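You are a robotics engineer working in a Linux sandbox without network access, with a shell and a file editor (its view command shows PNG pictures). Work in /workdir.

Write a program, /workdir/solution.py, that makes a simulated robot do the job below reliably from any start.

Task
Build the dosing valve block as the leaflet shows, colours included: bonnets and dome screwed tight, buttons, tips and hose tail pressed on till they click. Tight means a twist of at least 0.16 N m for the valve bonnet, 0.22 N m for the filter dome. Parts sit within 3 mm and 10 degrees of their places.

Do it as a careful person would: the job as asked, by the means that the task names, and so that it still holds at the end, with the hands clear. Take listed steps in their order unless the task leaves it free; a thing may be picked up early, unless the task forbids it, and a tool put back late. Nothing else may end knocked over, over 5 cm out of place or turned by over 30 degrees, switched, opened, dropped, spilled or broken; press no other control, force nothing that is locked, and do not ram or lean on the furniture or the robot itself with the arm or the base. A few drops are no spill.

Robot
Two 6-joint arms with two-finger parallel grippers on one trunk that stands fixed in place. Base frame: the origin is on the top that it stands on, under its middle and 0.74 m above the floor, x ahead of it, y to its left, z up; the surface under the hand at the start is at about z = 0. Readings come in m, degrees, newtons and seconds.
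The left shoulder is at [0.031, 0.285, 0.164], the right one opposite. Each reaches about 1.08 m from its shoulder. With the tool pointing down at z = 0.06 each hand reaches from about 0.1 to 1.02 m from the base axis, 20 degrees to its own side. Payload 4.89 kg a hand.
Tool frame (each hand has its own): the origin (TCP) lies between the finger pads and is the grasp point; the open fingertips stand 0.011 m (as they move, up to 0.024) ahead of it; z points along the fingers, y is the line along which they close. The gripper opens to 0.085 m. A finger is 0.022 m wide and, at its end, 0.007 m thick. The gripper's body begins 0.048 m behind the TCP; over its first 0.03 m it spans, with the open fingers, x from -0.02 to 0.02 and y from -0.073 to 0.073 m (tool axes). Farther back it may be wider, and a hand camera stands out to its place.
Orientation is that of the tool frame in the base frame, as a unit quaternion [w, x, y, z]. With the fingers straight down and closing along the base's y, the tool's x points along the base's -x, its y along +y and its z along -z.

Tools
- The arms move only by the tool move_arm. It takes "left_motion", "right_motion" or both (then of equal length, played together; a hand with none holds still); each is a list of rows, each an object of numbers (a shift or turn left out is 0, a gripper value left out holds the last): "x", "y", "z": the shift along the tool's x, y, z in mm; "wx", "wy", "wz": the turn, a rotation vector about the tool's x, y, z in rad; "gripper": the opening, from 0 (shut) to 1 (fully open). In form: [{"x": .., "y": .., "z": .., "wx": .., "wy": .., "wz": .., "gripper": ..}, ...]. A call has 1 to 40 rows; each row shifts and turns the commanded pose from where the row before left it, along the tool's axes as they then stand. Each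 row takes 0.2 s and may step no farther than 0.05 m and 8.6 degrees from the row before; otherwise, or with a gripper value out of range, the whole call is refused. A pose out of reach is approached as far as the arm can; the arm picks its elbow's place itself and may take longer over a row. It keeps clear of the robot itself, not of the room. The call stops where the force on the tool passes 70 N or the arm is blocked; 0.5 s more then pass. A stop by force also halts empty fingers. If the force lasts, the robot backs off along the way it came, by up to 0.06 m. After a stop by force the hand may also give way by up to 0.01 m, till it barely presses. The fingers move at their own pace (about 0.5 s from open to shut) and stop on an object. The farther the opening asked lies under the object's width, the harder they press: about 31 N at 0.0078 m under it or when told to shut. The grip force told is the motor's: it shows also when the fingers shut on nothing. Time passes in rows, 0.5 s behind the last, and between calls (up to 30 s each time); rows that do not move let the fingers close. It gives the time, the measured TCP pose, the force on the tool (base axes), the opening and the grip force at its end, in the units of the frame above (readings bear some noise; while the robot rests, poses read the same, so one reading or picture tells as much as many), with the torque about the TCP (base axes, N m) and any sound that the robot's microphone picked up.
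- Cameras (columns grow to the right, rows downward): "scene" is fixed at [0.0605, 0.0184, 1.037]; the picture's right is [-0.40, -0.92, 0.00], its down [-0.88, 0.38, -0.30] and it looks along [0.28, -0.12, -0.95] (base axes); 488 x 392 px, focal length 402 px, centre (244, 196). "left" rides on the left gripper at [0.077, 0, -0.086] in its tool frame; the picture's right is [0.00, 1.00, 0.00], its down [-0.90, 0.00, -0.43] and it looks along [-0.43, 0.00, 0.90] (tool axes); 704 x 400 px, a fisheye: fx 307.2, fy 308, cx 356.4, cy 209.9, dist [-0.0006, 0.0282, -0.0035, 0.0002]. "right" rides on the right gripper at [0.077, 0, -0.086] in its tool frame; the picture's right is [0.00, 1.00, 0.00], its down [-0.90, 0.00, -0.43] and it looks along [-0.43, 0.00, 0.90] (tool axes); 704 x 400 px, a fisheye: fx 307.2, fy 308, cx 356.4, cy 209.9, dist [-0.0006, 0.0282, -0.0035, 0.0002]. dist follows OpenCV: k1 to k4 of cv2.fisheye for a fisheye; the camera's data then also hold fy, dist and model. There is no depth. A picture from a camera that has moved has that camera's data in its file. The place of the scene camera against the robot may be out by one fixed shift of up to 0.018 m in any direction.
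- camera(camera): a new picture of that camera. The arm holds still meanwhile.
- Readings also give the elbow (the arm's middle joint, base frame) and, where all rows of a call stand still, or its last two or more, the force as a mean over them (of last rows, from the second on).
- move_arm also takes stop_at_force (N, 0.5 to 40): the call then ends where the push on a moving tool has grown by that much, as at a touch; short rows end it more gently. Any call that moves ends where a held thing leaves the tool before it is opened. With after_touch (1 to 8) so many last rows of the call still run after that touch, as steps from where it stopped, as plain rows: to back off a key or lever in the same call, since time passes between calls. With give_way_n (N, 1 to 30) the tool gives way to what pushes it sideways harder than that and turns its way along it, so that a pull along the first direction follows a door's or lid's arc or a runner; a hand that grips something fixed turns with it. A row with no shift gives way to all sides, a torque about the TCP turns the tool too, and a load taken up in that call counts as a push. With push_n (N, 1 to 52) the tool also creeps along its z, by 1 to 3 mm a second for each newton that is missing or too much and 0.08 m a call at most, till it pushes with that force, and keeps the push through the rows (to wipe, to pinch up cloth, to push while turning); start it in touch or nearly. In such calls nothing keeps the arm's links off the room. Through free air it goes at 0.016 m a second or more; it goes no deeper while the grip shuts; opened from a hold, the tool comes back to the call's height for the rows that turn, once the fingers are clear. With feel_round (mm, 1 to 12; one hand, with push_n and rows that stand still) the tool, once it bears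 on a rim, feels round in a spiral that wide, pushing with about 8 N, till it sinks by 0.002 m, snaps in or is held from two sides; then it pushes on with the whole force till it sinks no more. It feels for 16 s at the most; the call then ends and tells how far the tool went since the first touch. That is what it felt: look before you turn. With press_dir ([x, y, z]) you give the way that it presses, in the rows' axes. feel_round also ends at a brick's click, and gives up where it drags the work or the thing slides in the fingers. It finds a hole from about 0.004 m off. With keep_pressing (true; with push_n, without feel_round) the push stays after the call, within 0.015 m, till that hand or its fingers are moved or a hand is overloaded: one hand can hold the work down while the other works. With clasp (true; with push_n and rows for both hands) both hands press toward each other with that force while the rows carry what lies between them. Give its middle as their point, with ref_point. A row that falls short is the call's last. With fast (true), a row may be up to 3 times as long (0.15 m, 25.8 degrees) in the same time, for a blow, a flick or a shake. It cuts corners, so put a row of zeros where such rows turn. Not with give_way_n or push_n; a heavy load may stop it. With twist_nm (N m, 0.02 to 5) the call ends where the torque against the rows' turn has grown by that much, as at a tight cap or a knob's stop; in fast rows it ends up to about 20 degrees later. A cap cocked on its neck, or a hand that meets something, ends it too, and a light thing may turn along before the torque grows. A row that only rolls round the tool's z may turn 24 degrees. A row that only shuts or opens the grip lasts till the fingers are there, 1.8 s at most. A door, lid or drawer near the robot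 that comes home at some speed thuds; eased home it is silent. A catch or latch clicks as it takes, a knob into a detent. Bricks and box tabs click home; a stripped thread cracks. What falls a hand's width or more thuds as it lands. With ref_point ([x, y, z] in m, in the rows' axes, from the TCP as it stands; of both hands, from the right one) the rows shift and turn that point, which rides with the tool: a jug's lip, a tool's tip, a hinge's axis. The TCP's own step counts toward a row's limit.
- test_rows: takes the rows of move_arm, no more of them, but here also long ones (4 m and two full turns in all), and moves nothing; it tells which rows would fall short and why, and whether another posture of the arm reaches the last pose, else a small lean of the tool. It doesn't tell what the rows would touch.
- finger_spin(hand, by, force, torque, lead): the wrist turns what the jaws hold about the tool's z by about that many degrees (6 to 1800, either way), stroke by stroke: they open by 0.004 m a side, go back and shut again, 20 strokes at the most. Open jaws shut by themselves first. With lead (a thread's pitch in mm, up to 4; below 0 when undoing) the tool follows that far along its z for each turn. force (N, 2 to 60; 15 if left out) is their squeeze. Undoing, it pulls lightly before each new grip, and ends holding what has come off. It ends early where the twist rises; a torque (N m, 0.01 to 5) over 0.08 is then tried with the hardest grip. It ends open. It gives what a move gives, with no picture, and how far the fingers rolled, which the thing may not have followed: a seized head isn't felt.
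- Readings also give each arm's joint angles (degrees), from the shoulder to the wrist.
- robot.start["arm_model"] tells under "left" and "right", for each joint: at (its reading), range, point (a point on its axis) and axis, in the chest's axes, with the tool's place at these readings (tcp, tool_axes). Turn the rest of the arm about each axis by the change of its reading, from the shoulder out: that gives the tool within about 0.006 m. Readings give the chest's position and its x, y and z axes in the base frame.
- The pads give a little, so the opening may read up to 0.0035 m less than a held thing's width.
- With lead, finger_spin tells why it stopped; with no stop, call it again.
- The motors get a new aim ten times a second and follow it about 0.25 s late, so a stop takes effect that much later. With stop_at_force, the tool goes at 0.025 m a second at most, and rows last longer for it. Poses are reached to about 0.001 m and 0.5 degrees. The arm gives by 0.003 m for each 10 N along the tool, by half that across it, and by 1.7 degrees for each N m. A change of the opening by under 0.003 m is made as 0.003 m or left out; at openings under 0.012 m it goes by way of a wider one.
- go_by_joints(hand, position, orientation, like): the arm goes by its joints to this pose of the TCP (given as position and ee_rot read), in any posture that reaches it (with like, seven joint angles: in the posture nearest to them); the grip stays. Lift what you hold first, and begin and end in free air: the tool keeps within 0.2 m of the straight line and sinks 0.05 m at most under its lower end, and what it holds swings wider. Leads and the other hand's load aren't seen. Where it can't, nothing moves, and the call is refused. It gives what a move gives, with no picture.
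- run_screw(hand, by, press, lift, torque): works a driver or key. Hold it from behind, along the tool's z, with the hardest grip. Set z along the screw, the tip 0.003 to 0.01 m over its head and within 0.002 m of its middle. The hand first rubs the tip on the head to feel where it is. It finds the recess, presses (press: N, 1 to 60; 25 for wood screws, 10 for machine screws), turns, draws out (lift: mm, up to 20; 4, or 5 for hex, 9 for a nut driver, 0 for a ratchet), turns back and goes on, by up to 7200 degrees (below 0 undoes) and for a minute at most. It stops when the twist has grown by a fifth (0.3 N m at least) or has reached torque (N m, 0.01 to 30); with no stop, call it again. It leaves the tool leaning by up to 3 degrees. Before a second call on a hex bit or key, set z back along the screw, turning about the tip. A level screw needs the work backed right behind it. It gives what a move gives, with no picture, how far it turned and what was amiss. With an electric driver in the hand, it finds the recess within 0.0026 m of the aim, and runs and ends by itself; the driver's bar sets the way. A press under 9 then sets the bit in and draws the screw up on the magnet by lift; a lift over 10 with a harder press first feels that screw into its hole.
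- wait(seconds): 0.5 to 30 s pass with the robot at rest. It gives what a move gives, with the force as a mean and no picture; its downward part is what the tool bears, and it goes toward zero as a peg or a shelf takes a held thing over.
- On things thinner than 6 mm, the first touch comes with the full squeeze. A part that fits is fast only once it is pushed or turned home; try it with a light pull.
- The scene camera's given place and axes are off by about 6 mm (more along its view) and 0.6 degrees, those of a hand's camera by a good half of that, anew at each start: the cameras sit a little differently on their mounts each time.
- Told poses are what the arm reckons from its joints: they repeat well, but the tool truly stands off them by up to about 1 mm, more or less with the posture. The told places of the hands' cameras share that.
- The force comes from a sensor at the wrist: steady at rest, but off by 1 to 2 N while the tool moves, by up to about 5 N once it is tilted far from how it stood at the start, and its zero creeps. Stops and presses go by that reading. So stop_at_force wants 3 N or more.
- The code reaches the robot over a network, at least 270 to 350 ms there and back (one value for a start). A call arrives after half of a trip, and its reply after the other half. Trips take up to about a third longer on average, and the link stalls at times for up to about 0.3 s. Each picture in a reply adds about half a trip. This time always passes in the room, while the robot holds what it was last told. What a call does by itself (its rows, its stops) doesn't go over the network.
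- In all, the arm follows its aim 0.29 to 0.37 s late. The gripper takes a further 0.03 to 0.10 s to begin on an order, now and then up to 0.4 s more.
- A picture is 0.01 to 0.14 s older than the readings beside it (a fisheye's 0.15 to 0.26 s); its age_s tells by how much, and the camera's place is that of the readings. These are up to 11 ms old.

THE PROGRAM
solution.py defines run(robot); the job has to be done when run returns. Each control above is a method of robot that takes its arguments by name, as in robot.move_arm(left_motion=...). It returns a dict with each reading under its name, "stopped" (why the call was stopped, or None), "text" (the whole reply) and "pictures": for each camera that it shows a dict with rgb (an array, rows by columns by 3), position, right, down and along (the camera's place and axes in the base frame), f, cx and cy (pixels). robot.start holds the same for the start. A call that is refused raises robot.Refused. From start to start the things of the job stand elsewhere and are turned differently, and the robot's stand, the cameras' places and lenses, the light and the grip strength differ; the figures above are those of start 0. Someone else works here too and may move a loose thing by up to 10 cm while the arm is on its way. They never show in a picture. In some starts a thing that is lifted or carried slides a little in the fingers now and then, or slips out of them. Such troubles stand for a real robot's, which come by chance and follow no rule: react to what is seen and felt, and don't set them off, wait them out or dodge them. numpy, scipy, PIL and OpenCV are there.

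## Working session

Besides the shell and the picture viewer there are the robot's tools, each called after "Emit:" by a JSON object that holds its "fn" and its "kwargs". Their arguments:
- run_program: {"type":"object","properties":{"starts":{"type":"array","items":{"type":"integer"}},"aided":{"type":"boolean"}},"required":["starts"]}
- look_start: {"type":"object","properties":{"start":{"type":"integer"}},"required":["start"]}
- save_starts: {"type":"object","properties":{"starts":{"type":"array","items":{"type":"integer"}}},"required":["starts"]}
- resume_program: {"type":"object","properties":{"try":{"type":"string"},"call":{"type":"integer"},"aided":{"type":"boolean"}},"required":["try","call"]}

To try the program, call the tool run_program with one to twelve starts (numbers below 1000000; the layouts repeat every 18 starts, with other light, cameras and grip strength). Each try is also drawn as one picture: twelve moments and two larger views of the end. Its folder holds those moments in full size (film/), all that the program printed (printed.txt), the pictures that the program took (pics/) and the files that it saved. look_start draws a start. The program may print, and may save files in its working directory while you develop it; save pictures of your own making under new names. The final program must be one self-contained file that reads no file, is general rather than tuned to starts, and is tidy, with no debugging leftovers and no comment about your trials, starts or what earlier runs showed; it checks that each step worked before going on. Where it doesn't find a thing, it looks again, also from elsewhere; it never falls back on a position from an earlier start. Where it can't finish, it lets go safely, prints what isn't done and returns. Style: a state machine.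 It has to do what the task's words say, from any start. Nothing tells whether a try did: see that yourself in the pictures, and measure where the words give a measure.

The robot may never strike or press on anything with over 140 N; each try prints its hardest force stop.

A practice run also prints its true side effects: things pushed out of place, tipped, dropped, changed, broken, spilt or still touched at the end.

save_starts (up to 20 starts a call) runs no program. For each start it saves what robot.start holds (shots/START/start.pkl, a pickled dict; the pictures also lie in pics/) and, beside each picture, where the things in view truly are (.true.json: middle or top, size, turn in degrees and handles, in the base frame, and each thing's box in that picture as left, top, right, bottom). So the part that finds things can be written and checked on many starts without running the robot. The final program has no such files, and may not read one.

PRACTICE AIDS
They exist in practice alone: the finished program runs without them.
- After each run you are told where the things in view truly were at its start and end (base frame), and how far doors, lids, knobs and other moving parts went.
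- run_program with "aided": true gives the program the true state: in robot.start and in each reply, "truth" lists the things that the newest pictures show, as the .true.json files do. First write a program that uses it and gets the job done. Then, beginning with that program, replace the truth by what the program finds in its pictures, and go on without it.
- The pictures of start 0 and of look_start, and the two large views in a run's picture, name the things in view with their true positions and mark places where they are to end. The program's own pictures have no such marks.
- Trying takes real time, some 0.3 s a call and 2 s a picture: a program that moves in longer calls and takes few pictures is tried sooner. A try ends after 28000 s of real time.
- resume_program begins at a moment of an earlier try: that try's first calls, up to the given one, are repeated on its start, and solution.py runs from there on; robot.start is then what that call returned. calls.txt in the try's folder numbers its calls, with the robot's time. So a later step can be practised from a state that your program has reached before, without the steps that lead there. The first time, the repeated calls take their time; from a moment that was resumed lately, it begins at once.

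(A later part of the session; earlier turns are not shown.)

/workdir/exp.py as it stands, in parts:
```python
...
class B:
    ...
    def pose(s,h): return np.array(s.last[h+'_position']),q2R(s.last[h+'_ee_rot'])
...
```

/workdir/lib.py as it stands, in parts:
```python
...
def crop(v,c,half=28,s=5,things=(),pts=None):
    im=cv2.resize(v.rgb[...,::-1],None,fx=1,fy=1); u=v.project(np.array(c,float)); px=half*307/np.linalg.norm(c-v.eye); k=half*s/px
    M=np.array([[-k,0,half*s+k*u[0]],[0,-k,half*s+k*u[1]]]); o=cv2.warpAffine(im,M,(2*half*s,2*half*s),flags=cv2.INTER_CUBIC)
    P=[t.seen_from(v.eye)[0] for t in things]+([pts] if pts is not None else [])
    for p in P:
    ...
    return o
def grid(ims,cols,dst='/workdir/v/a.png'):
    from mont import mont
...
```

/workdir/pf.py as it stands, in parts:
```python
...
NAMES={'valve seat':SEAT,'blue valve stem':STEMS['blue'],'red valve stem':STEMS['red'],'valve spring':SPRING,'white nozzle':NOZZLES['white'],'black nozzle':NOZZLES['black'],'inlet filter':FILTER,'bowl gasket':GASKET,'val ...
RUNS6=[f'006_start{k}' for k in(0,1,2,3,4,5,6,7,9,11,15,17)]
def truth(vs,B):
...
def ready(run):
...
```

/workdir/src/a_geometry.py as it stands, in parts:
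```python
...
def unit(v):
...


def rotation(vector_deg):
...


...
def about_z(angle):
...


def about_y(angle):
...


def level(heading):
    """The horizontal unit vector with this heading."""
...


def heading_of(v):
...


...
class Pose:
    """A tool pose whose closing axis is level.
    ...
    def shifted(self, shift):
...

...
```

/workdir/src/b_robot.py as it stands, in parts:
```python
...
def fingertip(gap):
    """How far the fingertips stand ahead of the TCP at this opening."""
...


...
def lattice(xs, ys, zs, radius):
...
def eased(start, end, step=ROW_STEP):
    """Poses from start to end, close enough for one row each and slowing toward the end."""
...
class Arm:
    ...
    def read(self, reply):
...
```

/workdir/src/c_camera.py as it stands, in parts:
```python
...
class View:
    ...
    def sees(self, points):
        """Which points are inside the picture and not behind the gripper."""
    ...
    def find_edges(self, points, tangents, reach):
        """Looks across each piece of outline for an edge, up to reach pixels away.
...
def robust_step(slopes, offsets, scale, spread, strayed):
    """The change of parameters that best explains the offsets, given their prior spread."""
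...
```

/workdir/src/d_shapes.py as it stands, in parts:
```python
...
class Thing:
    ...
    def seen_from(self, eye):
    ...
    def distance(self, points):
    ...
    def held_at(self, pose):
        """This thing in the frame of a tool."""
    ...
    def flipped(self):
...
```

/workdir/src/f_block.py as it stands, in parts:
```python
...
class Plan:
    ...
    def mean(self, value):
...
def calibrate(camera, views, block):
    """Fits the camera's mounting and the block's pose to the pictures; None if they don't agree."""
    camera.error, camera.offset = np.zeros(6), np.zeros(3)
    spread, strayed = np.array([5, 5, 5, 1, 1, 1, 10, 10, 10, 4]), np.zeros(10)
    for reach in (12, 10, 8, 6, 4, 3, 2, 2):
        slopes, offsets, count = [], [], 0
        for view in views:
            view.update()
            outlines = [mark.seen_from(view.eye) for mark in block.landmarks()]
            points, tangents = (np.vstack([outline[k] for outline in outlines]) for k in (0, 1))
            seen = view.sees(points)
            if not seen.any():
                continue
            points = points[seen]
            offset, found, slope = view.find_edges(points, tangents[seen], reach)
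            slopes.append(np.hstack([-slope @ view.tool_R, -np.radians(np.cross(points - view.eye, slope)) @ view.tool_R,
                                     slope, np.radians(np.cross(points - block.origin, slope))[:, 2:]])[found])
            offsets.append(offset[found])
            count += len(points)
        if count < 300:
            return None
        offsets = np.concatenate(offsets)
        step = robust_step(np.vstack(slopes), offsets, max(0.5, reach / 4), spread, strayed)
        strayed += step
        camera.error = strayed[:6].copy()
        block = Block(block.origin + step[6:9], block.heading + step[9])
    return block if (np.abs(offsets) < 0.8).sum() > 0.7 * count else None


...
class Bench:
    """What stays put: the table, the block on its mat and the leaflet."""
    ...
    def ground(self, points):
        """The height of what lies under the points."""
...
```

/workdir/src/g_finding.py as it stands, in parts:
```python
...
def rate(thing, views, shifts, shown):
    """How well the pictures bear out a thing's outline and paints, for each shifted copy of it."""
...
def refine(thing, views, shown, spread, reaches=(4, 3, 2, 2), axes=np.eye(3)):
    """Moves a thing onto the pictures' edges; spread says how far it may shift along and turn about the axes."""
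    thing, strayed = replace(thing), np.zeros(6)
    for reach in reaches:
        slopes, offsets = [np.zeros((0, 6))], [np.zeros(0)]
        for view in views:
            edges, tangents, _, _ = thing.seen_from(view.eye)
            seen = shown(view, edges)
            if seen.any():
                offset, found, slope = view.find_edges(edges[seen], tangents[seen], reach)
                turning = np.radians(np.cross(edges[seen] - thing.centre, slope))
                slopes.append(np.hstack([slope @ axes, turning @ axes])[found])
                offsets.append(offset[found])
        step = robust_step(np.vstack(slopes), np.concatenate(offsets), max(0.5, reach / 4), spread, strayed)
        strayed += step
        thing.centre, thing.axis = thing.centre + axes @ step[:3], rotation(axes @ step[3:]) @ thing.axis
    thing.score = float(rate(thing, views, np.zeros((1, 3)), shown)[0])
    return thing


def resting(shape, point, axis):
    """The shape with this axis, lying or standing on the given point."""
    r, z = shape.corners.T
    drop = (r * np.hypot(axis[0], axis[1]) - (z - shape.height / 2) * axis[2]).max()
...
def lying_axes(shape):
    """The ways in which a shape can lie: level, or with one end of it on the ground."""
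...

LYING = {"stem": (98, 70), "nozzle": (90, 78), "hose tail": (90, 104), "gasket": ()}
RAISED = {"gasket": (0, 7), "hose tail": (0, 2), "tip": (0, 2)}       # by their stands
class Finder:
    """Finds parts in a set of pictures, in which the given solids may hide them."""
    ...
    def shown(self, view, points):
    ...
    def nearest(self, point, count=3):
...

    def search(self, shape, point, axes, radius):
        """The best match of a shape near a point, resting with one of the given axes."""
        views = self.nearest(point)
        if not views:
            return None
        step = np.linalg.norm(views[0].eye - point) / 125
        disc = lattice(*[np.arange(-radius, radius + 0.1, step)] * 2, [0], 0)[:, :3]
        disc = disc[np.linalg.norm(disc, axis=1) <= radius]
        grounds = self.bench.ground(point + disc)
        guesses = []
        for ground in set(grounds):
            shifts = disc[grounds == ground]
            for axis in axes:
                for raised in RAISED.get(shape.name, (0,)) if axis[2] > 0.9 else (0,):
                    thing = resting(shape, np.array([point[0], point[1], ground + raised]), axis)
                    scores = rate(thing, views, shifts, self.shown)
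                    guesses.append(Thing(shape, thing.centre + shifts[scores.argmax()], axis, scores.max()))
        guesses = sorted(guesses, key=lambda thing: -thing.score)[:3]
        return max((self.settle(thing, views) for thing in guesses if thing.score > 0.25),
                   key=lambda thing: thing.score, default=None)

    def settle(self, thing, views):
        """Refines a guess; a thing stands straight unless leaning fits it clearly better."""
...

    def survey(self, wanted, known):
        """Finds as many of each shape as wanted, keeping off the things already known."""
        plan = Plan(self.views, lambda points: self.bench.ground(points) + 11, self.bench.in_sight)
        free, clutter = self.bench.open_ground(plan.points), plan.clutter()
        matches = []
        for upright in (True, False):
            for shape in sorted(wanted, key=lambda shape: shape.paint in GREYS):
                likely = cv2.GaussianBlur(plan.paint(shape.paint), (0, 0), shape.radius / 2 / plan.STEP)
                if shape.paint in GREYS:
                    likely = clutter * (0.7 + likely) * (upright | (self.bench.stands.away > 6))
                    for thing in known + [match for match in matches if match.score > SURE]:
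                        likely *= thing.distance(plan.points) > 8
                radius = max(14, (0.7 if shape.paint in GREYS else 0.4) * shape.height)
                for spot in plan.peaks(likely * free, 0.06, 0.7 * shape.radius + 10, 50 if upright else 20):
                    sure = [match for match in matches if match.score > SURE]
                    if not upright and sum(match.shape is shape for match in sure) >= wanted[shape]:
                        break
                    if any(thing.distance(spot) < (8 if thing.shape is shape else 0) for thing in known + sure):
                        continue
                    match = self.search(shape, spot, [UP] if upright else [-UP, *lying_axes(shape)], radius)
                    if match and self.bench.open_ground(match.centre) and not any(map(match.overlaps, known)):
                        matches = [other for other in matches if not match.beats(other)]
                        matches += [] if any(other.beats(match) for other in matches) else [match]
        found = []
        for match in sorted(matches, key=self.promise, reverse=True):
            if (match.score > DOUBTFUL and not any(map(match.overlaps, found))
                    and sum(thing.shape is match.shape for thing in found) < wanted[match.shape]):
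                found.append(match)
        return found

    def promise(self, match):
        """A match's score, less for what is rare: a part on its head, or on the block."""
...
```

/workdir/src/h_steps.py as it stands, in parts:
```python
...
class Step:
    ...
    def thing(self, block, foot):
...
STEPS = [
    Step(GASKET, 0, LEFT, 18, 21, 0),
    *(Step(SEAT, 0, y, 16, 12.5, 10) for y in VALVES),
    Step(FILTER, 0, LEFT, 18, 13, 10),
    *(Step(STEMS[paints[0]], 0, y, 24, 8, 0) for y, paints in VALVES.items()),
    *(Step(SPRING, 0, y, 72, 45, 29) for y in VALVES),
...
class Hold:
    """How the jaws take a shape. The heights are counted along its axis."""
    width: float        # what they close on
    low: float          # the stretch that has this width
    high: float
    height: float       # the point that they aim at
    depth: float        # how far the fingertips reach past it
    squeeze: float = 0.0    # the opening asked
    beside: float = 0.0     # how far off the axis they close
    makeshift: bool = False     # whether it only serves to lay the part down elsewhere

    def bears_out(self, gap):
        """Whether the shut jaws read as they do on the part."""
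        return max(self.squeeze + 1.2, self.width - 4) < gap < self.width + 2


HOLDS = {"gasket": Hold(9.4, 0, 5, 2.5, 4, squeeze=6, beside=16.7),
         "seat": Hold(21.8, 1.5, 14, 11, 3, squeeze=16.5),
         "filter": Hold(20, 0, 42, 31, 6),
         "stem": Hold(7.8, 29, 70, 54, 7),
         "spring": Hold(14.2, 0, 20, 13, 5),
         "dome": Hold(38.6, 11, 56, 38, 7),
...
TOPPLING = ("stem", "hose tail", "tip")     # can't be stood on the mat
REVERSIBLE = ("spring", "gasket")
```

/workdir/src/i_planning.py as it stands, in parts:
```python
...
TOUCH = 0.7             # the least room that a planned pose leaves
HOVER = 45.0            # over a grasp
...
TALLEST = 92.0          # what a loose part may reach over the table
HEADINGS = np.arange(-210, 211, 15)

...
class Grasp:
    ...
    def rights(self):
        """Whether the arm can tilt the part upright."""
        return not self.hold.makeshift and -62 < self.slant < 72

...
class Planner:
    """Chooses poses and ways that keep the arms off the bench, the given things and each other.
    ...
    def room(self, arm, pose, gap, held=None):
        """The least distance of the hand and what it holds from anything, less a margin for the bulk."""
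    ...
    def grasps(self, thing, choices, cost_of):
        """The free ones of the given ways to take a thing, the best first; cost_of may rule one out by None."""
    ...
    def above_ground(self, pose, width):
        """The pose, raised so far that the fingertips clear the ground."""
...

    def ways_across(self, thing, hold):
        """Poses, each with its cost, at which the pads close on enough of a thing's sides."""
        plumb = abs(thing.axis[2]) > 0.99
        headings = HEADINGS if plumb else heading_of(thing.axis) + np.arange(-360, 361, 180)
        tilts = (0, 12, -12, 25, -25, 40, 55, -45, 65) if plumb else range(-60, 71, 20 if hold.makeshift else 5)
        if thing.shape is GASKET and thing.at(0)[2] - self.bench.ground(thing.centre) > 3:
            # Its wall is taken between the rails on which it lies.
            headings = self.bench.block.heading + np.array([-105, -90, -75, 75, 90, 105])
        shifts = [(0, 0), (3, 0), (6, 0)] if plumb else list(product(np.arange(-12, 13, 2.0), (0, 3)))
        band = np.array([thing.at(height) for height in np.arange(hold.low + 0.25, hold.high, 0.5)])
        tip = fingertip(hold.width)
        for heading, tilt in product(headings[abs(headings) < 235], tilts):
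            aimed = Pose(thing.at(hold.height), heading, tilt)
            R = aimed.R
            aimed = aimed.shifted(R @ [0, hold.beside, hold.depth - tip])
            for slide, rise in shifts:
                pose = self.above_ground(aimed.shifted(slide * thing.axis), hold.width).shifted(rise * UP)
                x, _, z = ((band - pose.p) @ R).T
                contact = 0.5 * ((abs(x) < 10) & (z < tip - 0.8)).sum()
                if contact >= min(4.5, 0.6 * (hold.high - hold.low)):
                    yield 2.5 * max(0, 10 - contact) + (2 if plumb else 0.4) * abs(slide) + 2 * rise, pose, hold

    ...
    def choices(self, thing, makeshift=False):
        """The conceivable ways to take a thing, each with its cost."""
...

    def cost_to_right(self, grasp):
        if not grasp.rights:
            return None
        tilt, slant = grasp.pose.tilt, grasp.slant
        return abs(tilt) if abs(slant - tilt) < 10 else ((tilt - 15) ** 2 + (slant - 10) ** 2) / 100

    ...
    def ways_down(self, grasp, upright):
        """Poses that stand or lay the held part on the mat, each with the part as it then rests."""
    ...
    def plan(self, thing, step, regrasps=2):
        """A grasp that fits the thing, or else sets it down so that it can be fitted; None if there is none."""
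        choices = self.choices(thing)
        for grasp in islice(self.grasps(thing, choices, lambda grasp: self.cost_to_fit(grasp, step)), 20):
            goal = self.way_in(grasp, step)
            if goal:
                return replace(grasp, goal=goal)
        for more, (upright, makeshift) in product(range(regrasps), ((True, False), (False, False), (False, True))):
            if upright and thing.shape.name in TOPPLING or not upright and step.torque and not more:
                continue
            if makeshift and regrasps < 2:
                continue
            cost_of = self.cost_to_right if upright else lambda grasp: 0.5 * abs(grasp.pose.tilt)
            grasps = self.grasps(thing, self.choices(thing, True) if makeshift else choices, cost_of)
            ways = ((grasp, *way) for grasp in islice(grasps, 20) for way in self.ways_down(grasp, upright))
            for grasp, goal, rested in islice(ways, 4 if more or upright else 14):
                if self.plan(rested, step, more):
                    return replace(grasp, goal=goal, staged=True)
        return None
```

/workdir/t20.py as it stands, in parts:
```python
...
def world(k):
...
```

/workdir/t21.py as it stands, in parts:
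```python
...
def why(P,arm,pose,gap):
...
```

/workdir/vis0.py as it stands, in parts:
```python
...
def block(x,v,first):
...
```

```bash
cd /workdir && export OMP_NUM_THREADS=1 OPENBLAS_NUM_THREADS=1; cat > t23.py <<'E'
from t21 import *
be,arms,loose=world(11); sh=TIPS['purple']
t=[x for x in loose if x.shape is sh][0]; loose=[]; st=STEPS[-1]
P=Planner(be,arms,loose)
for g in islice(P.grasps(t,P.choices(t,True),lambda g:0),5):
    print(g.arm.name,g.pose,g.hold,g.opening,g.slant)
    for goal,r in islice(P.ways_down(g,False),6): print('  ',goal,r.centre,r.axis,bool(P.plan(r,st,0)))
PW=Planner(be,arms,[t])
for c,g in P.choices(t,True):
    if PW.room(g.arm,g.pose,g.opening)>.7: print(g.arm.name,g.pose,g.opening,[why(PW,g.arm,g.pose.shifted(r*UP),g.opening) for r in(15,45)],why(PW,g.arm,g.pose,g.width+3))
E
python t23.py
```

```text
left Pose(p=array([ 171.48, -207.95,   25.1 ]), heading=np.float64(-221.52332334001943), tilt=0) 18.6 ['', ''] 
left Pose(p=array([ 171.48, -207.95,   25.1 ]), heading=np.float64(-221.52332334001943), tilt=0) 13.6 ['', ''] 
left Pose(p=array([ 172.92, -209.22,   25.1 ]), heading=np.float64(-221.52332334001943), tilt=0) 13.6 ['', ''] fing-tip0.4
left Pose(p=array([ 172.92, -209.22,   28.1 ]), heading=np.float64(-221.52332334001943), tilt=0) 18.6 ['', ''] fing-tip0.4
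left Pose(p=array([ 172.92, -209.22,   28.1 ]), heading=np.float64(-221.52332334001943), tilt=0) 13.6 ['', ''] fing-tip0.4
left Pose(p=array([ 171.48, -207.95,   25.1 ]), heading=np.float64(-41.52332334001944), tilt=0) 18.6 ['', ''] 
left Pose(p=array([ 171.48, -207.95,   25.1 ]), heading=np.float64(-41.52332334001944), tilt=0) 13.6 ['', ''] 
left Pose(p=array([ 172.92, -209.22,   25.1 ]), heading=np.float64(-41.52332334001944), tilt=0) 13.6 ['', ''] fing-tip0.4
left Pose(p=array([ 172.92, -209.22,   28.1 ]), heading=np.float64(-41.52332334001944), tilt=0) 18.6 ['', ''] fing-tip0.4
left Pose(p=array([ 172.92, -209.22,   28.1 ]), heading=np.float64(-41.52332334001944), tilt=0) 13.6 ['', ''] fing-tip0.4
right Pose(p=array([ 182.9 , -218.06,   26.54]), heading=np.float64(-41.52332334001944), tilt=40) 13.6 ['', ''] fing-tip-0.5
right Pose(p=array([ 182.9 , -218.06,   26.54]), heading=np.float64(138.47667665998057), tilt=-40) 13.6 ['', ''] fing-tip-0.5
left Pose(p=array([ 188.71, -223.2 ,   34.11]), heading=np.float64(-221.52332334001943), tilt=0) 19.2 ['', ''] fing-tip-1.2
left Pose(p=array([ 188.71, -223.2 ,   34.11]), heading=np.float64(-221.52332334001943), tilt=0) 14.2 ['', ''] fing-tip-1.2
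left Pose(p=array([ 190.15, -224.47,   34.11]), heading=np.float64(-221.52332334001943), tilt=0) 19.2 ['', ''] fing-tip-1.1
left Pose(p=array([ 191.58, -225.74,   34.11]), heading=np.float64(-221.52332334001943), tilt=0) 19.2 ['', ''] fing-tip-1.1
left Pose(p=array([ 191.58, -225.74,   34.11]), heading=np.float64(-221.52332334001943), tilt=0) 14.2 ['', ''] fing-tip-1.1
left Pose(p=array([ 193.02, -227.02,   34.11]), heading=np.float64(-221.52332334001943), tilt=0) 19.2 ['', ''] fing-tip-1.3
left Pose(p=array([ 194.45, -228.29,   34.11]), heading=np.float64(-221.52332334001943), tilt=0) 19.2 ['', ''] fing-tip-1.4
left Pose(p=array([ 195.89, -229.56,   34.11]), heading=np.float64(-221.52332334001943), tilt=0) 19.2 ['', ''] fing-tip-1.5
left Pose(p=array([ 197.32, -230.83,   34.11]), heading=np.float64(-221.52332334001943), tilt=0) 19.2 ['', ''] fing-tip-1.3
left Pose(p=array([ 198.76, -232.1 ,   34.11]), heading=np.float64(-221.52332334001943), tilt=0) 19.2 ['', ''] fing-tip0.6
left Pose(p=array([ 198.76, -232.1 ,   34.11]), heading=np.float64(-221.52332334001943), tilt=0) 14.2 ['', ''] fing-tip0.6
left Pose(p=array([ 188.71, -223.2 ,   34.11]), heading=np.float64(-41.52332334001944), tilt=0) 19.2 ['', ''] fing-tip-1.2
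left Pose(p=array([ 188.71, -223.2 ,   34.11]), heading=np.float64(-41.52332334001944), tilt=0) 14.2 ['', ''] fing-tip-1.2
left Pose(p=array([ 190.15, -224.47,   34.11]), heading=np.float64(-41.52332334001944), tilt=0) 19.2 ['', ''] fing-tip-1.1
left Pose(p=array([ 191.58, -225.74,   34.11]), heading=np.float64(-41.52332334001944), tilt=0) 19.2 ['', ''] fing-tip-1.1
left Pose(p=array([ 191.58, -225.74,   34.11]), heading=np.float64(-41.52332334001944), tilt=0) 14.2 ['', ''] fing-tip-1.1
left Pose(p=array([ 193.02, -227.02,   34.11]), heading=np.float64(-41.52332334001944), tilt=0) 19.2 ['', ''] fing-tip-1.3
left Pose(p=array([ 194.45, -228.29,   34.11]), heading=np.float64(-41.52332334001944), tilt=0) 19.2 ['', ''] fing-tip-1.4
left Pose(p=array([ 195.89, -229.56,   34.11]), heading=np.float64(-41.52332334001944), tilt=0) 19.2 ['', ''] fing-tip-1.5
left Pose(p=array([ 197.32, -230.83,   34.11]), heading=np.float64(-41.52332334001944), tilt=0) 19.2 ['', ''] fing-tip-1.3
left Pose(p=array([ 198.76, -232.1 ,   34.11]), heading=np.float64(-41.52332334001944), tilt=0) 19.2 ['', ''] fing-tip0.6
left Pose(p=array([ 198.76, -232.1 ,   34.11]), heading=np.float64(-41.52332334001944), tilt=0) 14.2 ['', ''] fing-tip0.6
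```

```bash
cd /workdir && export OMP_NUM_THREADS=1 OPENBLAS_NUM_THREADS=1; python - <<'E'
p='/workdir/src/h_steps.py'; s=open(p).read()
s=s.replace("    makeshift: bool = False     # whether it only serves to lay the part down elsewhere\n","")
open(p,'w').write(s)
p='/workdir/src/i_planning.py'; s=open(p).read()
s=s.replace("not self.hold.makeshift and","not self.by_the_ends and")
a=s.index("    def ways_across("); b=s.index("    def cost_to_right(")
s=s[:a]+'''    def ways_across(self, thing):
        """Poses at which the pads close on enough of a thing's sides, each with its cost."""
        hold = HOLDS[thing.shape.name]
        plumb = abs(thing.axis[2]) > 0.99
        headings = HEADINGS if plumb else heading_of(thing.axis) + np.arange(-360, 361, 180)
        tilts = (0, 12, -12, 25, -25, 40, 55, -45, 65) if plumb else range(-60, 71, 5)
        if thing.shape is GASKET and thing.at(0)[2] - self.bench.ground(thing.centre) > 3:
            # Its wall is taken between the rails on which it lies.
            headings = self.bench.block.heading + np.array([-105, -90, -75, 75, 90, 105])
        shifts = [(0, 0), (3, 0), (6, 0)] if plumb else list(product(np.arange(-12, 13, 2.0), (0, 3)))
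        band = np.array([thing.at(height) for height in np.arange(hold.low + 0.25, hold.high, 0.5)])
        tip = fingertip(hold.width)
        for heading, tilt in product(headings[abs(headings) < 235], tilts):
            aimed = Pose(thing.at(hold.height), heading, tilt)
            R = aimed.R
            aimed = self.above_ground(aimed.shifted(R @ [0, hold.beside, hold.depth - tip]), hold.width)
            for slide, rise in shifts:
                pose = aimed.shifted(slide * thing.axis + rise * UP)
                x, _, z = ((band - pose.p) @ R).T
                contact = 0.5 * ((abs(x) < 10) & (z < tip - 0.8)).sum()
                if contact >= min(4.5, 0.6 * (hold.high - hold.low)):
                    cost = 2.5 * max(0, 10 - contact) + (2 if plumb else 0.4) * abs(slide) + 2 * rise
                    yield cost, pose, hold, thing.held_at(pose)

    def ways_along(self, thing):
        """Poses at which the pads close on the ends of a lying thing, each with its cost."""
        shape = thing.shape
        hold = Hold(shape.height, 0, shape.height, shape.height / 2, 0)
        headings = heading_of(thing.axis) + np.arange(-270, 271, 180)
        for heading, tilt, depth in product(headings[abs(headings) < 235], range(-40, 41, 10), (0.8, 0.3, -0.2)):
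            pose = Pose(thing.centre, heading, tilt)
            pose = self.above_ground(pose.shifted(pose.R[:, 2] * (depth * shape.radius - fingertip(hold.width))), hold.width)
            yield 80 - 20 * depth, pose, hold, thing.held_at(pose)

    def choices(self, thing):
        """The conceivable ways to take a thing, each with its cost."""
        ways = list(self.ways_across(thing))
        if thing.shape.name in REVERSIBLE and thing.lean > 30:
            ways += self.ways_across(thing.flipped())
        elif 80 < thing.lean < 100:
            ways += self.ways_along(thing)
        return [(cost + 0.08 * abs(pose.heading) + 4 * (12 - spare) + 10 * arm.parked
                 + 0.1 * max(0, -arm.side * (pose.p[1] + 30)), Grasp(arm, pose, hold, hold.width + spare, held))
                for (cost, pose, hold, held), arm, spare in product(ways, self.arms, (12, 7))]

'''+s[b:]
a=s.index("        for more, (upright, makeshift)")
s=s[:a]+'''        for more, upright in product(range(regrasps), (True, False)):
            if upright and thing.shape.name in TOPPLING or not upright and step.torque and not more:
                continue
            cost_of = self.cost_to_right if upright else lambda grasp: 0.5 * abs(grasp.pose.tilt)
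            ways = ((grasp, *way) for grasp in islice(self.grasps(thing, choices, cost_of), 20)
                    for way in self.ways_down(grasp, upright))
            for grasp, goal, rested in islice(ways, 4 if more or upright else 14):
                if self.plan(rested, step, more):
                    return replace(grasp, goal=goal, staged=True)
        return None

    def shoves(self, thing):
        """Ways to push a thing into the open with shut fingers, the best first: the arm, and from where to where."""
        solids, options = [*self.bench.fixtures, self.bench.stands, self.bench.bystanders, *self.things], []
        for heading in heading_of(thing.axis) + np.arange(0, 360, 30):
            way = level(heading)
            path = thing.centre + np.outer(np.arange(10, SHOVE + 1, 5), way)
            edges = [step for step in self.bench.steps if step.distance(thing.at(0) * [1, 1, 0] + 5 * UP) > -20]
            room = np.min([solid.distance(path) for solid in solids + edges], axis=0)
            if room.min() > thing.shape.radius:
                options.append((self.shake * self.dice.random() - min(room[-1], 45) - 25 * abs(way @ thing.axis), heading))
        for (_, heading), arm in product(sorted(options), self.arms):
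            for tilt, turn, rise in product((0, 30, 50), HEADINGS[np.argsort(abs(HEADINGS))][:13], range(0, 13, 3)):
                pose = Pose(thing.centre * [1, 1, 0] + (self.bench.ground(thing.centre) + rise) * UP, turn, tilt)
                pose = self.above_ground(pose.shifted(-fingertip(0) * pose.R[:, 2]), 0)
                poses = [pose.shifted(along * level(heading)) for along in np.arange(-thing.shape.reach - 22, 0, 3)]
                depths = np.array([-(thing.distance(balls[:, :3]) - balls[:, 3]).min()
                                   for balls in (carried(finger_balls(0), pose) for pose in poses)])
                if depths[0] < -3 and depths.max() > 3:
                    touch = poses[np.argmax(depths > 0)]
                    start, end = (touch.shifted(along * level(heading)) for along in (-8, SHOVE))
                    if all(self.room(arm, pose, 0) > TOUCH for pose in (*eased(start, end, 8), start, start.shifted(HOVER * UP))):
                        yield arm, start, end
                        break
'''
s=s.replace("HEADINGS = np","SHOVE = 25.0\nHEADINGS = np")
open(p,'w').write(s)
E
cat > t23.py <<'E'
from t21 import *
be,arms,loose=world(11); sh=TIPS['purple']
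t=[x for x in loose if x.shape is sh][0]; loose=[]; st=STEPS[-1]
P=Planner(be,arms,loose); t0=time.time()
for a,s,e in islice(P.shoves(t),3):
    print(a.name,s,e,time.time()-t0); r=resting(sh,(t.centre+unit(e.p-s.p)*25)*[1,1,0],unit(t.axis*[1,1,0])); g=P.plan(r,st); print(r.centre,g and (g.arm.name,g.pose,g.goal,g.staged))
E
python t23.py
```

```text
left Pose(p=array([ 215.99, -226.37,   33.86]), heading=np.int64(0), tilt=0) Pose(p=array([ 183.65, -219.77,   33.86]), heading=np.int64(0), tilt=0) 0.3147728443145752
[ 160.7  -215.09    6.7 ] ('right', Pose(p=array([ 170.53, -223.8 ,   22.63]), heading=np.float64(-41.52332334001944), tilt=60), Pose(p=array([ 358.08, -185.47,   83.79]), heading=np.int64(0), tilt=-30.000000000000004), False)
left Pose(p=array([ 212.16, -211.08,   33.86]), heading=np.int64(0), tilt=0) Pose(p=array([ 180.86, -221.54,   33.86]), heading=np.int64(0), tilt=0) 1.465792179107666
[ 161.48 -228.01    6.7 ] ('right', Pose(p=array([ 171.32, -236.72,   22.63]), heading=np.float64(-41.52332334001944), tilt=60), Pose(p=array([ 358.08, -185.47,   83.79]), heading=np.int64(0), tilt=-30.000000000000004), False)
```

```bash
cd /workdir && export OMP_NUM_THREADS=1 OPENBLAS_NUM_THREADS=1; python - <<'E'
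p='/workdir/src/i_planning.py'; s=open(p).read()
a=s.index("    def shoves(")
s=s[:a]+'''    def shoves(self, thing):
        """Ways to push a thing into the open with shut fingers, the best first: the arm, from where and to where."""
        bench, options = self.bench, []
        foot = np.append(thing.centre[:2], bench.ground(thing.centre))
        solids = [*(step for step in bench.steps if step.distance(step.centre * [1, 1, 0] + (foot[2] + 1) * UP) < 0),
                  *bench.fixtures, bench.stands, bench.bystanders, *self.things]
        for heading in heading_of(thing.axis) + np.arange(0, 360, 30):
            path = thing.centre + np.outer(np.arange(10, SHOVE + 1, 5), level(heading))
            room = np.min([solid.distance(path) for solid in solids], axis=0)
            if room.min() > thing.shape.radius:
                lengthwise = abs(level(heading) @ thing.axis)
                options.append((self.shake * self.dice.random() - min(room[-1], 45) - 25 * lengthwise, heading))
        for (_, heading), arm in product(sorted(options), self.arms):
            way = level(heading)
            for tilt, turn, rise in product((0, 30, 50), sorted(HEADINGS[::2], key=abs)[:7], (1, 5, 9.5)):
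                pose = Pose(foot, turn, tilt)
                pose = self.above_ground(pose.shifted(-fingertip(0) * pose.R[:, 2]), 0).shifted(rise * UP)
                poses = [pose.shifted(along * way) for along in np.arange(-thing.shape.reach - 26, 0, 3)]
                depths = np.array([(balls[:, 3] - thing.distance(balls[:, :3])).max()
                                   for balls in (carried(finger_balls(0), pose) for pose in poses)])
                if depths[0] < -3 and depths.max() > 3:
                    touch = poses[np.argmax(depths > 0)]
                    start, end = touch.shifted(-9 * way), touch.shifted(SHOVE * way)
                    passed = [start.shifted(HOVER * UP), start, *eased(start, end, 8), end.shifted(HOVER * UP)]
                    if all(self.room(arm, pose, 0) > TOUCH for pose in passed):
                        yield arm, start, end
                        break
'''
open(p,'w').write(s)
E
python t23.py
```

```text
right Pose(p=array([ 213.56, -229.72,   36.67]), heading=np.int64(-30), tilt=30) Pose(p=array([ 180.24, -222.93,   36.67]), heading=np.int64(-30), tilt=30) 0.05221390724182129
[ 160.7  -215.09    6.7 ] ('right', Pose(p=array([ 170.53, -223.8 ,   22.63]), heading=np.float64(-41.52332334001944), tilt=60), Pose(p=array([ 358.08, -185.47,   83.79]), heading=np.int64(0), tilt=-30.000000000000004), False)
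left Pose(p=array([ 218.55, -223.17,   34.28]), heading=np.int64(0), tilt=50) Pose(p=array([ 185.23, -216.38,   34.28]), heading=np.int64(0), tilt=50) 0.28489136695861816
[ 160.7  -215.09    6.7 ] ('right', Pose(p=array([ 170.53, -223.8 ,   22.63]), heading=np.float64(-41.52332334001944), tilt=60), Pose(p=array([ 358.08, -185.47,   83.79]), heading=np.int64(0), tilt=-30.000000000000004), False)
right Pose(p=array([ 210.89, -232.3 ,   36.67]), heading=np.int64(0), tilt=30) Pose(p=array([ 185.44, -209.77,   36.67]), heading=np.int64(0), tilt=30) 0.4441845417022705
[ 166.48 -203.52    6.7 ] ('right', Pose(p=array([ 176.31, -212.22,   22.63]), heading=np.float64(-41.52332334001944), tilt=60), Pose(p=array([ 358.08, -185.47,   83.79]), heading=np.int64(0), tilt=-30.000000000000004), False)
```

```bash
cd /workdir && export OMP_NUM_THREADS=1 OPENBLAS_NUM_THREADS=1; python - <<'E'
p='/workdir/src/g_finding.py'; s=open(p).read()
s=s.replace('''        step = robust_step(np.vstack(slopes), np.concatenate(offsets), max(0.5, reach / 4), spread, strayed)
        strayed += step
''','''        offsets = np.concatenate(offsets)
        # The errors along an outline hang together, so a picture counts as a few readings only.
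        trust = min(1, np.sqrt(20 * len(views) / (len(offsets) + 1)))
        step = robust_step(np.vstack(slopes), offsets, max(0.5, reach / 4), trust * np.array(spread), strayed)
        strayed += step
''')
s=s.replace('''LYING = {''','''def all_axes(shape):
    leaning = [about_z(heading) @ about_y(lean)[:, 2] for lean in (35, 72) for heading in range(0, 360, 20)]
    return [UP, -UP, *lying_axes(shape), *leaning]


LYING = {''')
s=s.replace('''    def search(self, shape, point, axes, radius):
        """The best match of a shape near a point, resting with one of the given axes."""''','''    def search(self, shape, point, axes, radius, tries=3):
        """The best match of a shape near a point, resting with one of the given axes."""''')
s=s.replace("key=lambda thing: -thing.score)[:3]","key=lambda thing: -thing.score)[:tries]")
s=s.replace('''    def survey(self, wanted, known):''','''    def examine(self, shape, point, radius):
        """The best match of a shape that rests near a point in any way, with its two ends told apart."""
        match = self.search(shape, point, all_axes(shape), radius, tries=6)
        if match and shape.name not in REVERSIBLE:
            views = self.nearest(point)
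            other = self.slid(match.flipped(), views, np.outer(np.arange(-4, 4.1, 0.5), match.axis))
            match = max(match, self.settle(other, views), key=lambda thing: thing.score - 0.15 * (thing.lean > 135))
        return match and self.tidied(match)

    def slid(self, thing, views, shifts):
        """The thing, shifted by the best of the given shifts."""
        scores = rate(thing, views, shifts, self.shown)
        return replace(thing, centre=thing.centre + shifts[scores.argmax()], score=scores.max())

    def tidied(self, thing):
        """The thing, no lower than the ground lets it be, and right side up if that is all the same."""
        if thing.shape.name in REVERSIBLE and thing.lean > 90:
            thing = thing.flipped()
        lowest = resting(thing.shape, np.append(thing.centre[:2], self.bench.ground(thing.centre)), thing.axis)
        return replace(thing, centre=lowest.centre) if 0 < lowest.centre[2] - thing.centre[2] < 3 else thing

    def follow(self, thing):
        """Where a resting thing is now, if it has moved by a few millimetres at most."""
        near = self.slid(thing, self.views, lattice(*[np.arange(-4, 4.1, 0.8)] * 2, [0], 0)[:, :3])
        spread = [1.5, 1.5, 0.25, 0.01, 0.01, 0.01 if thing.lean < 1 else 4]
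        return max((refine(start, self.views, self.shown, spread) for start in (thing, near)),
                   key=lambda match: match.score - 0.03 * np.linalg.norm(match.centre - thing.centre))

    def survey(self, wanted, known):''')
s=s.replace("        return found\n\n    def promise","        return [self.tidied(match) for match in found]\n\n    def promise")
open(p,'w').write(s)
E
cat > t25.py <<'E'
from pf import *
import collections
SC=collections.defaultdict(list); ims=[]
for run in RUNS6[int(sys.argv[1])::2]:
    cams,vs,b,lf=ready(run); TT=truth(vs,b.origin.round()); be=Bench(b,lf)
    for t in TT:
        V=[v for v in vs if v.tag.startswith('close') and NAMES[v.tag[6:]] is t.shape and v.sees(t.centre[None])[0] and np.linalg.norm(v.eye-t.centre)<260]
        if len(V)<2: continue
        F=Finder(be,V); t0=time.time(); f=F.examine(t.shape,t.centre+[2,-3,0],14)
        if not f: print(run,t.shape.name,'NONE'); continue
        o=F.settle(F.slid(f.flipped(),V[:3],np.outer(np.arange(-4,4.1,.5),f.axis)),F.nearest(t.centre))
        e=f.centre-t.centre; SC[t.shape.name+('' if t.tilt<10 else ' L')].append(f.score)
        if t.tilt>10 or np.linalg.norm(e)>1.3 or f.lean>3: print(run[9:],t.shape.name,len(V),'e',e.round(1),'lean %.0f/%.0f h %.0f s %.2f flip %.2f t%.1f'%(f.lean,t.tilt,heading_of(f.axis),f.score,o.score,time.time()-t0))
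    for v in vs: v.maps={}
print('; '.join('%s %.2f-%.2f-%.2f'%(k,min(v),np.median(v),max(v)) for k,v in sorted(SC.items())))
E
(python t25.py 0 > v/o1.txt 2>&1 &); python t25.py 1 > v/o2.txt 2>&1; sleep 15; cat v/o1.txt v/o2.txt
```

```text
0 bonnet 3 e [0.5 0.7 0.4] lean 92/90 h 28 s 1.17 flip 1.00 t0.6
0 tip 2 e [ 0.2 -0.1 -0.2] lean 88/90 h 75 s 1.20 flip 0.98 t0.5
2 tip 2 e [ 0.1 -0.3 -0.4] lean 88/90 h 92 s 1.19 flip 1.02 t0.5
4 tip 2 e [ 0.4 -0.2 -0.7] lean 90/90 h -119 s 0.99 flip 0.85 t0.5
6 seat 2 e [ 0.   0.4 -0.2] lean 35/37 h -180 s 1.23 flip 1.32 t0.5
6 bonnet 3 e [0.8 0.1 0.2] lean 90/90 h -59 s 1.12 flip 0.95 t0.6
6 tip 2 e [-0.3 -0.1  0.2] lean 89/90 h 21 s 1.13 flip 0.92 t0.4
9 bonnet 3 e [ 0.6 -0.1  0.3] lean 92/90 h -84 s 1.17 flip 1.00 t0.5
9 tip 2 e [ 0.4 -0.3 -0.1] lean 90/90 h -137 s 1.16 flip 1.11 t0.4
15 bonnet 3 e [ 0.2 -0.2  0.3] lean 91/90 h -42 s 1.12 flip 0.95 t0.6
15 tip 2 e [-0.3 -0.2  0.1] lean 89/90 h 53 s 1.10 flip 0.92 t0.5
bonnet L 1.12-1.15-1.17; seat L 1.23-1.23-1.23; tip L 0.99-1.14-1.20
1 tip 3 e [ 0.4 -0.1 -0.6] lean 87/90 h 177 s 1.03 flip 0.91 t0.7
3 bonnet 3 e [-0.1  0.1 -0. ] lean 91/90 h -70 s 1.17 flip 1.01 t0.6
3 tip 3 e [-0.3 -0.4  0.5] lean 80/90 h 178 s 1.06 flip 0.89 t0.7
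5 tip 3 e [-0.3  0.  -0.2] lean 88/90 h -132 s 1.14 flip 0.98 t0.7
11 filter 3 e [1.4 0.1 0.2] lean 90/90 h -180 s 0.98 flip 0.97 t0.6
11 bonnet 3 e [ 1.  -0.7  0. ] lean 90/90 h -6 s 1.19 flip 0.98 t0.6
11 tip 2 e [ 1.7 -0.5  0.5] lean 107/70 h 140 s 1.04 flip 0.99 t0.5
17 tip 2 e [0.3 0.  0. ] lean 90/90 h 15 s 1.15 flip 0.91 t0.5
bonnet L 1.17-1.18-1.19; filter L 0.98-0.98-0.98; tip L 1.03-1.06-1.15
```

```bash
cd /workdir && export OMP_NUM_THREADS=1 OPENBLAS_NUM_THREADS=1; cat > t26.py <<'E'
from pf import *
def close(t,V,F):
    o=[]
    for v in V:
        e,tn,_,_=t.seen_from(v.eye); s=F.shown(v,e); off,f,_=v.find_edges(e[s],tn[s],2); o.append(f*np.exp(-(off/.7)**2))
    return np.concatenate(o).mean()
ims=[]
for k in(0,4,9,11,3,5):
    run=f'006_start{k}'; cams,vs,b,lf=ready(run); TT=truth(vs,b.origin.round()); be=Bench(b,lf)
    for t in TT:
        if t.shape.name!=sys.argv[1] or t.tilt<10: continue
        V=[v for v in vs if v.tag.startswith('close') and NAMES[v.tag[6:]] is t.shape and v.sees(t.centre[None])[0] and np.linalg.norm(v.eye-t.centre)<260]
        F=Finder(be,V); f=F.examine(t.shape,t.centre+[2,-3,0],14); V=F.nearest(t.centre)
        o=F.settle(F.slid(f.flipped(),V[:3],np.outer(np.arange(-4,4.1,.5),f.axis)),V)
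        print(k,t.yaw,heading_of(f.axis),close(f,V,F),close(o,V,F),[np.linalg.norm(v.eye-t.centre).round() for v in V])
        h=int(t.shape.height*.6)
        for v,th in((V[0],[]),(V[0],[f]),(V[0],[o])): ims.append(cv2.resize(crop(v,f.centre,h,10,th),(300,300),interpolation=cv2.INTER_AREA))
grid(ims,6)
E
python t26.py tip
```

```text
0 75.0 74.6352500315893 0.6551362622065658 0.5083838812718302 [np.float64(191.0), np.float64(192.0)]
4 -118.0 -118.71402656867599 0.642754001205403 0.5044010183922206 [np.float64(200.0), np.float64(200.0)]
9 -137.0 -136.88460059195614 0.6934070356460984 0.461671669081337 [np.float64(204.0), np.float64(205.0)]
11 166.0 140.06207708720592 0.5448669770245017 0.6143467143840277 [np.float64(209.0), np.float64(209.0)]
3 177.0 177.6687954080458 0.5296229237255808 0.45941758297706825 [np.float64(205.0), np.float64(205.0), np.float64(205.0)]
5 138.0 -131.70081792539375 0.6752519634522361 0.5333972108114666 [np.float64(208.0), np.float64(208.0), np.float64(209.0)]
```

View /workdir/v/a.png

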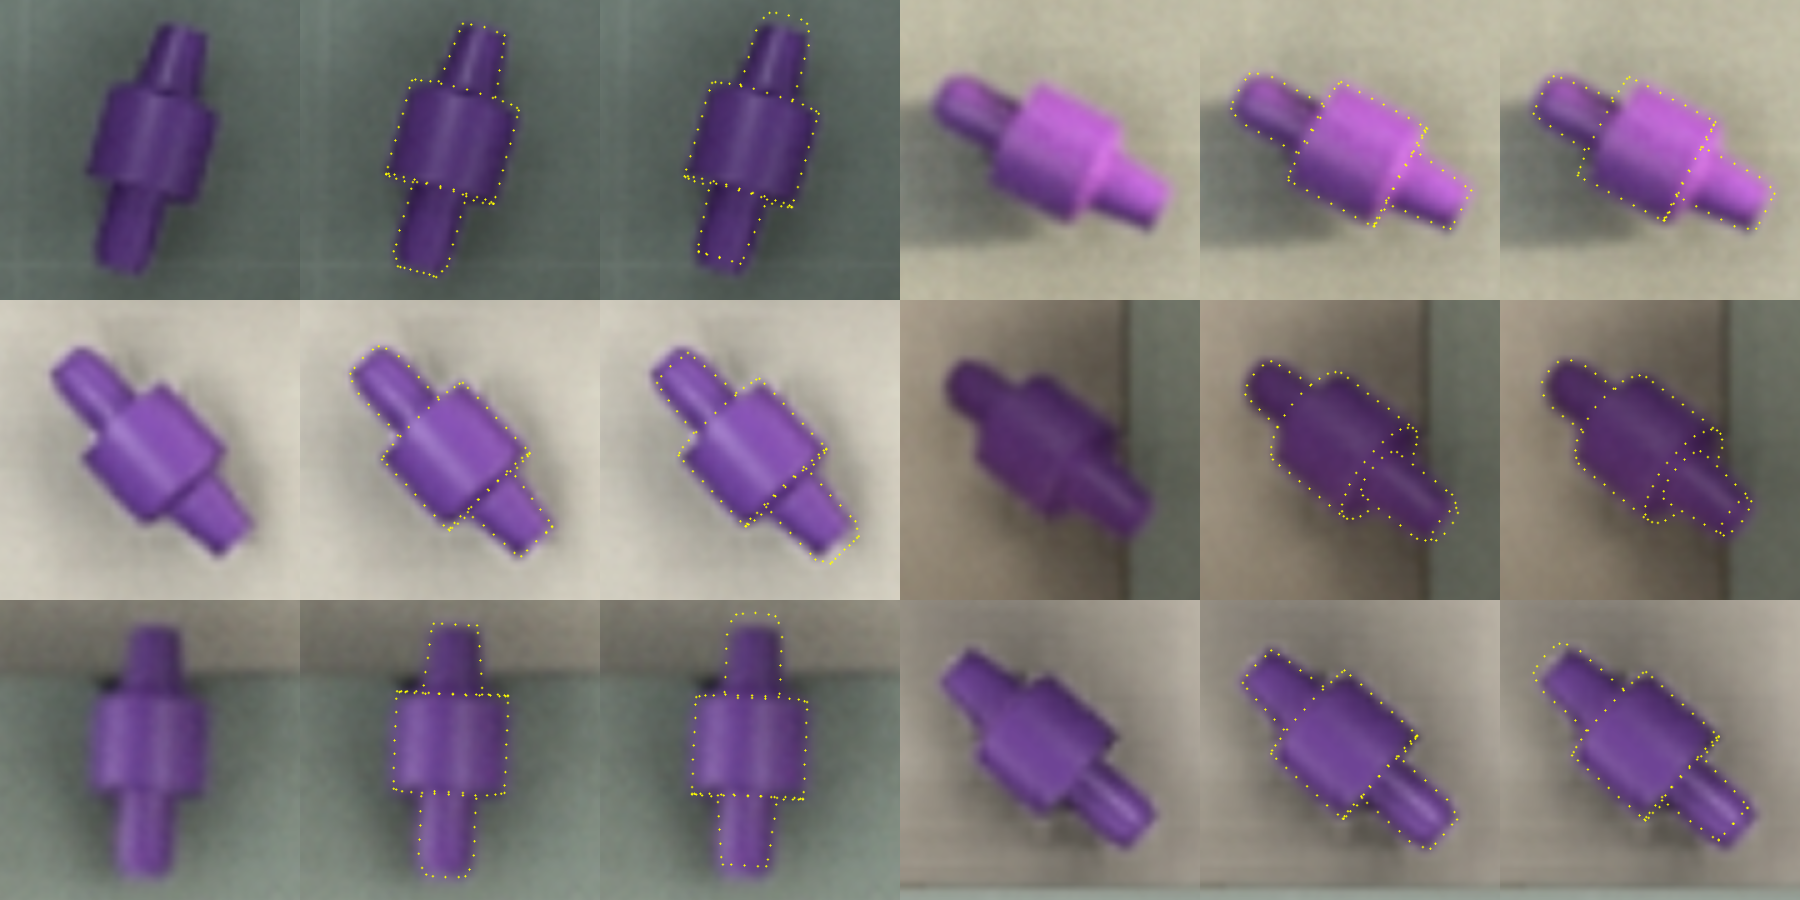

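```bash
cd /workdir && export OMP_NUM_THREADS=1 OPENBLAS_NUM_THREADS=1; python - <<'E'
p='/workdir/src/g_finding.py'; s=open(p).read()
s=s.replace('''            match = max(match, self.settle(other, views), key=lambda thing: thing.score - 0.15 * (thing.lean > 135))
        return match and self.tidied(match)
''','''            match = max(match, self.settle(other, views),
                        key=lambda thing: self.snugness(thing, views) - 0.1 * (thing.lean > 135))
        return match and self.tidied(match)

    def snugness(self, thing, views):
        """The share of a thing's outline that lies right on an edge of the pictures."""
        hits = [np.zeros(1)]
        for view in views:
            edges, tangents, _, _ = thing.seen_from(view.eye)
            seen = self.shown(view, edges)
            if seen.any():
                offsets, found, _ = view.find_edges(edges[seen], tangents[seen], 2)
                hits.append(found * np.exp(-(offsets / 0.7) ** 2))
        return np.concatenate(hits).mean()
''')
s=s.replace('''    def survey(self, wanted, known):''','''    def in_hand(self, thing, tool_R):
        """Where a held thing sits between the pads, which may be a little off where it was taken."""
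        views, close, wide = self.views, [1, 0.3, 0.5, 0.5, 2, 0.5], [2, 0.3, 2, 0.5, 6, 0.5]
        kept = refine(thing, views, self.shown, close, axes=tool_R)
        shifts = lattice(np.arange(-9, 9.1, 0.8), [0], [0], 0)[:, :3] @ tool_R.T
        turned = [replace(thing, axis=rotation(turn * tool_R[:, 1]) @ thing.axis) for turn in range(-24, 25, 6)]
        start = max((self.slid(guess, views, shifts) for guess in turned), key=lambda guess: guess.score)
        slipped = refine(start, views, self.shown, wide, axes=tool_R)
        return slipped if self.snugness(slipped, views) > self.snugness(kept, views) + 0.08 else kept

    def block_now(self):
        """The block as the pictures show it, if they bear that out; else as it was known."""
        block = self.bench.block
        marks = refine(Landmarks(block.origin, block.R[:, 0]), self.views, self.shown,
                       [1, 1, 0.01, 0.01, 0.01, 0.2], reaches=(5, 3, 2))
        return marks.block if self.snugness(marks, self.views) > 0.4 else block

    def survey(self, wanted, known):''')
s=s.replace('''    thing.score = float(rate(thing, views, np.zeros((1, 3)), shown)[0])
    return thing
''','''    return thing


def rated(thing, views, shown):
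    return replace(thing, score=float(rate(thing, views, np.zeros((1, 3)), shown)[0]))
''')
open(p,'w').write(s)
E
grep -n "refine(" src/*.py
```

```text
src/g_finding.py:23:def refine(thing, views, shown, spread, reaches=(4, 3, 2, 2), axes=np.eye(3)):
src/g_finding.py:113:        free = refine(thing, views, self.shown, [4, 4, 1.5, 6, 6, 6])
src/g_finding.py:116:        straight = refine(replace(thing, axis=np.sign(thing.axis[2]) * UP), views, self.shown, [4, 4, 0.4, 0.01, 0.01, 0.01])
src/g_finding.py:156:        return max((refine(start, self.views, self.shown, spread) for start in (thing, near)),
src/g_finding.py:162:        kept = refine(thing, views, self.shown, close, axes=tool_R)
src/g_finding.py:166:        slipped = refine(start, views, self.shown, wide, axes=tool_R)
src/g_finding.py:172:        marks = refine(Landmarks(block.origin, block.R[:, 0]), self.views, self.shown,
```

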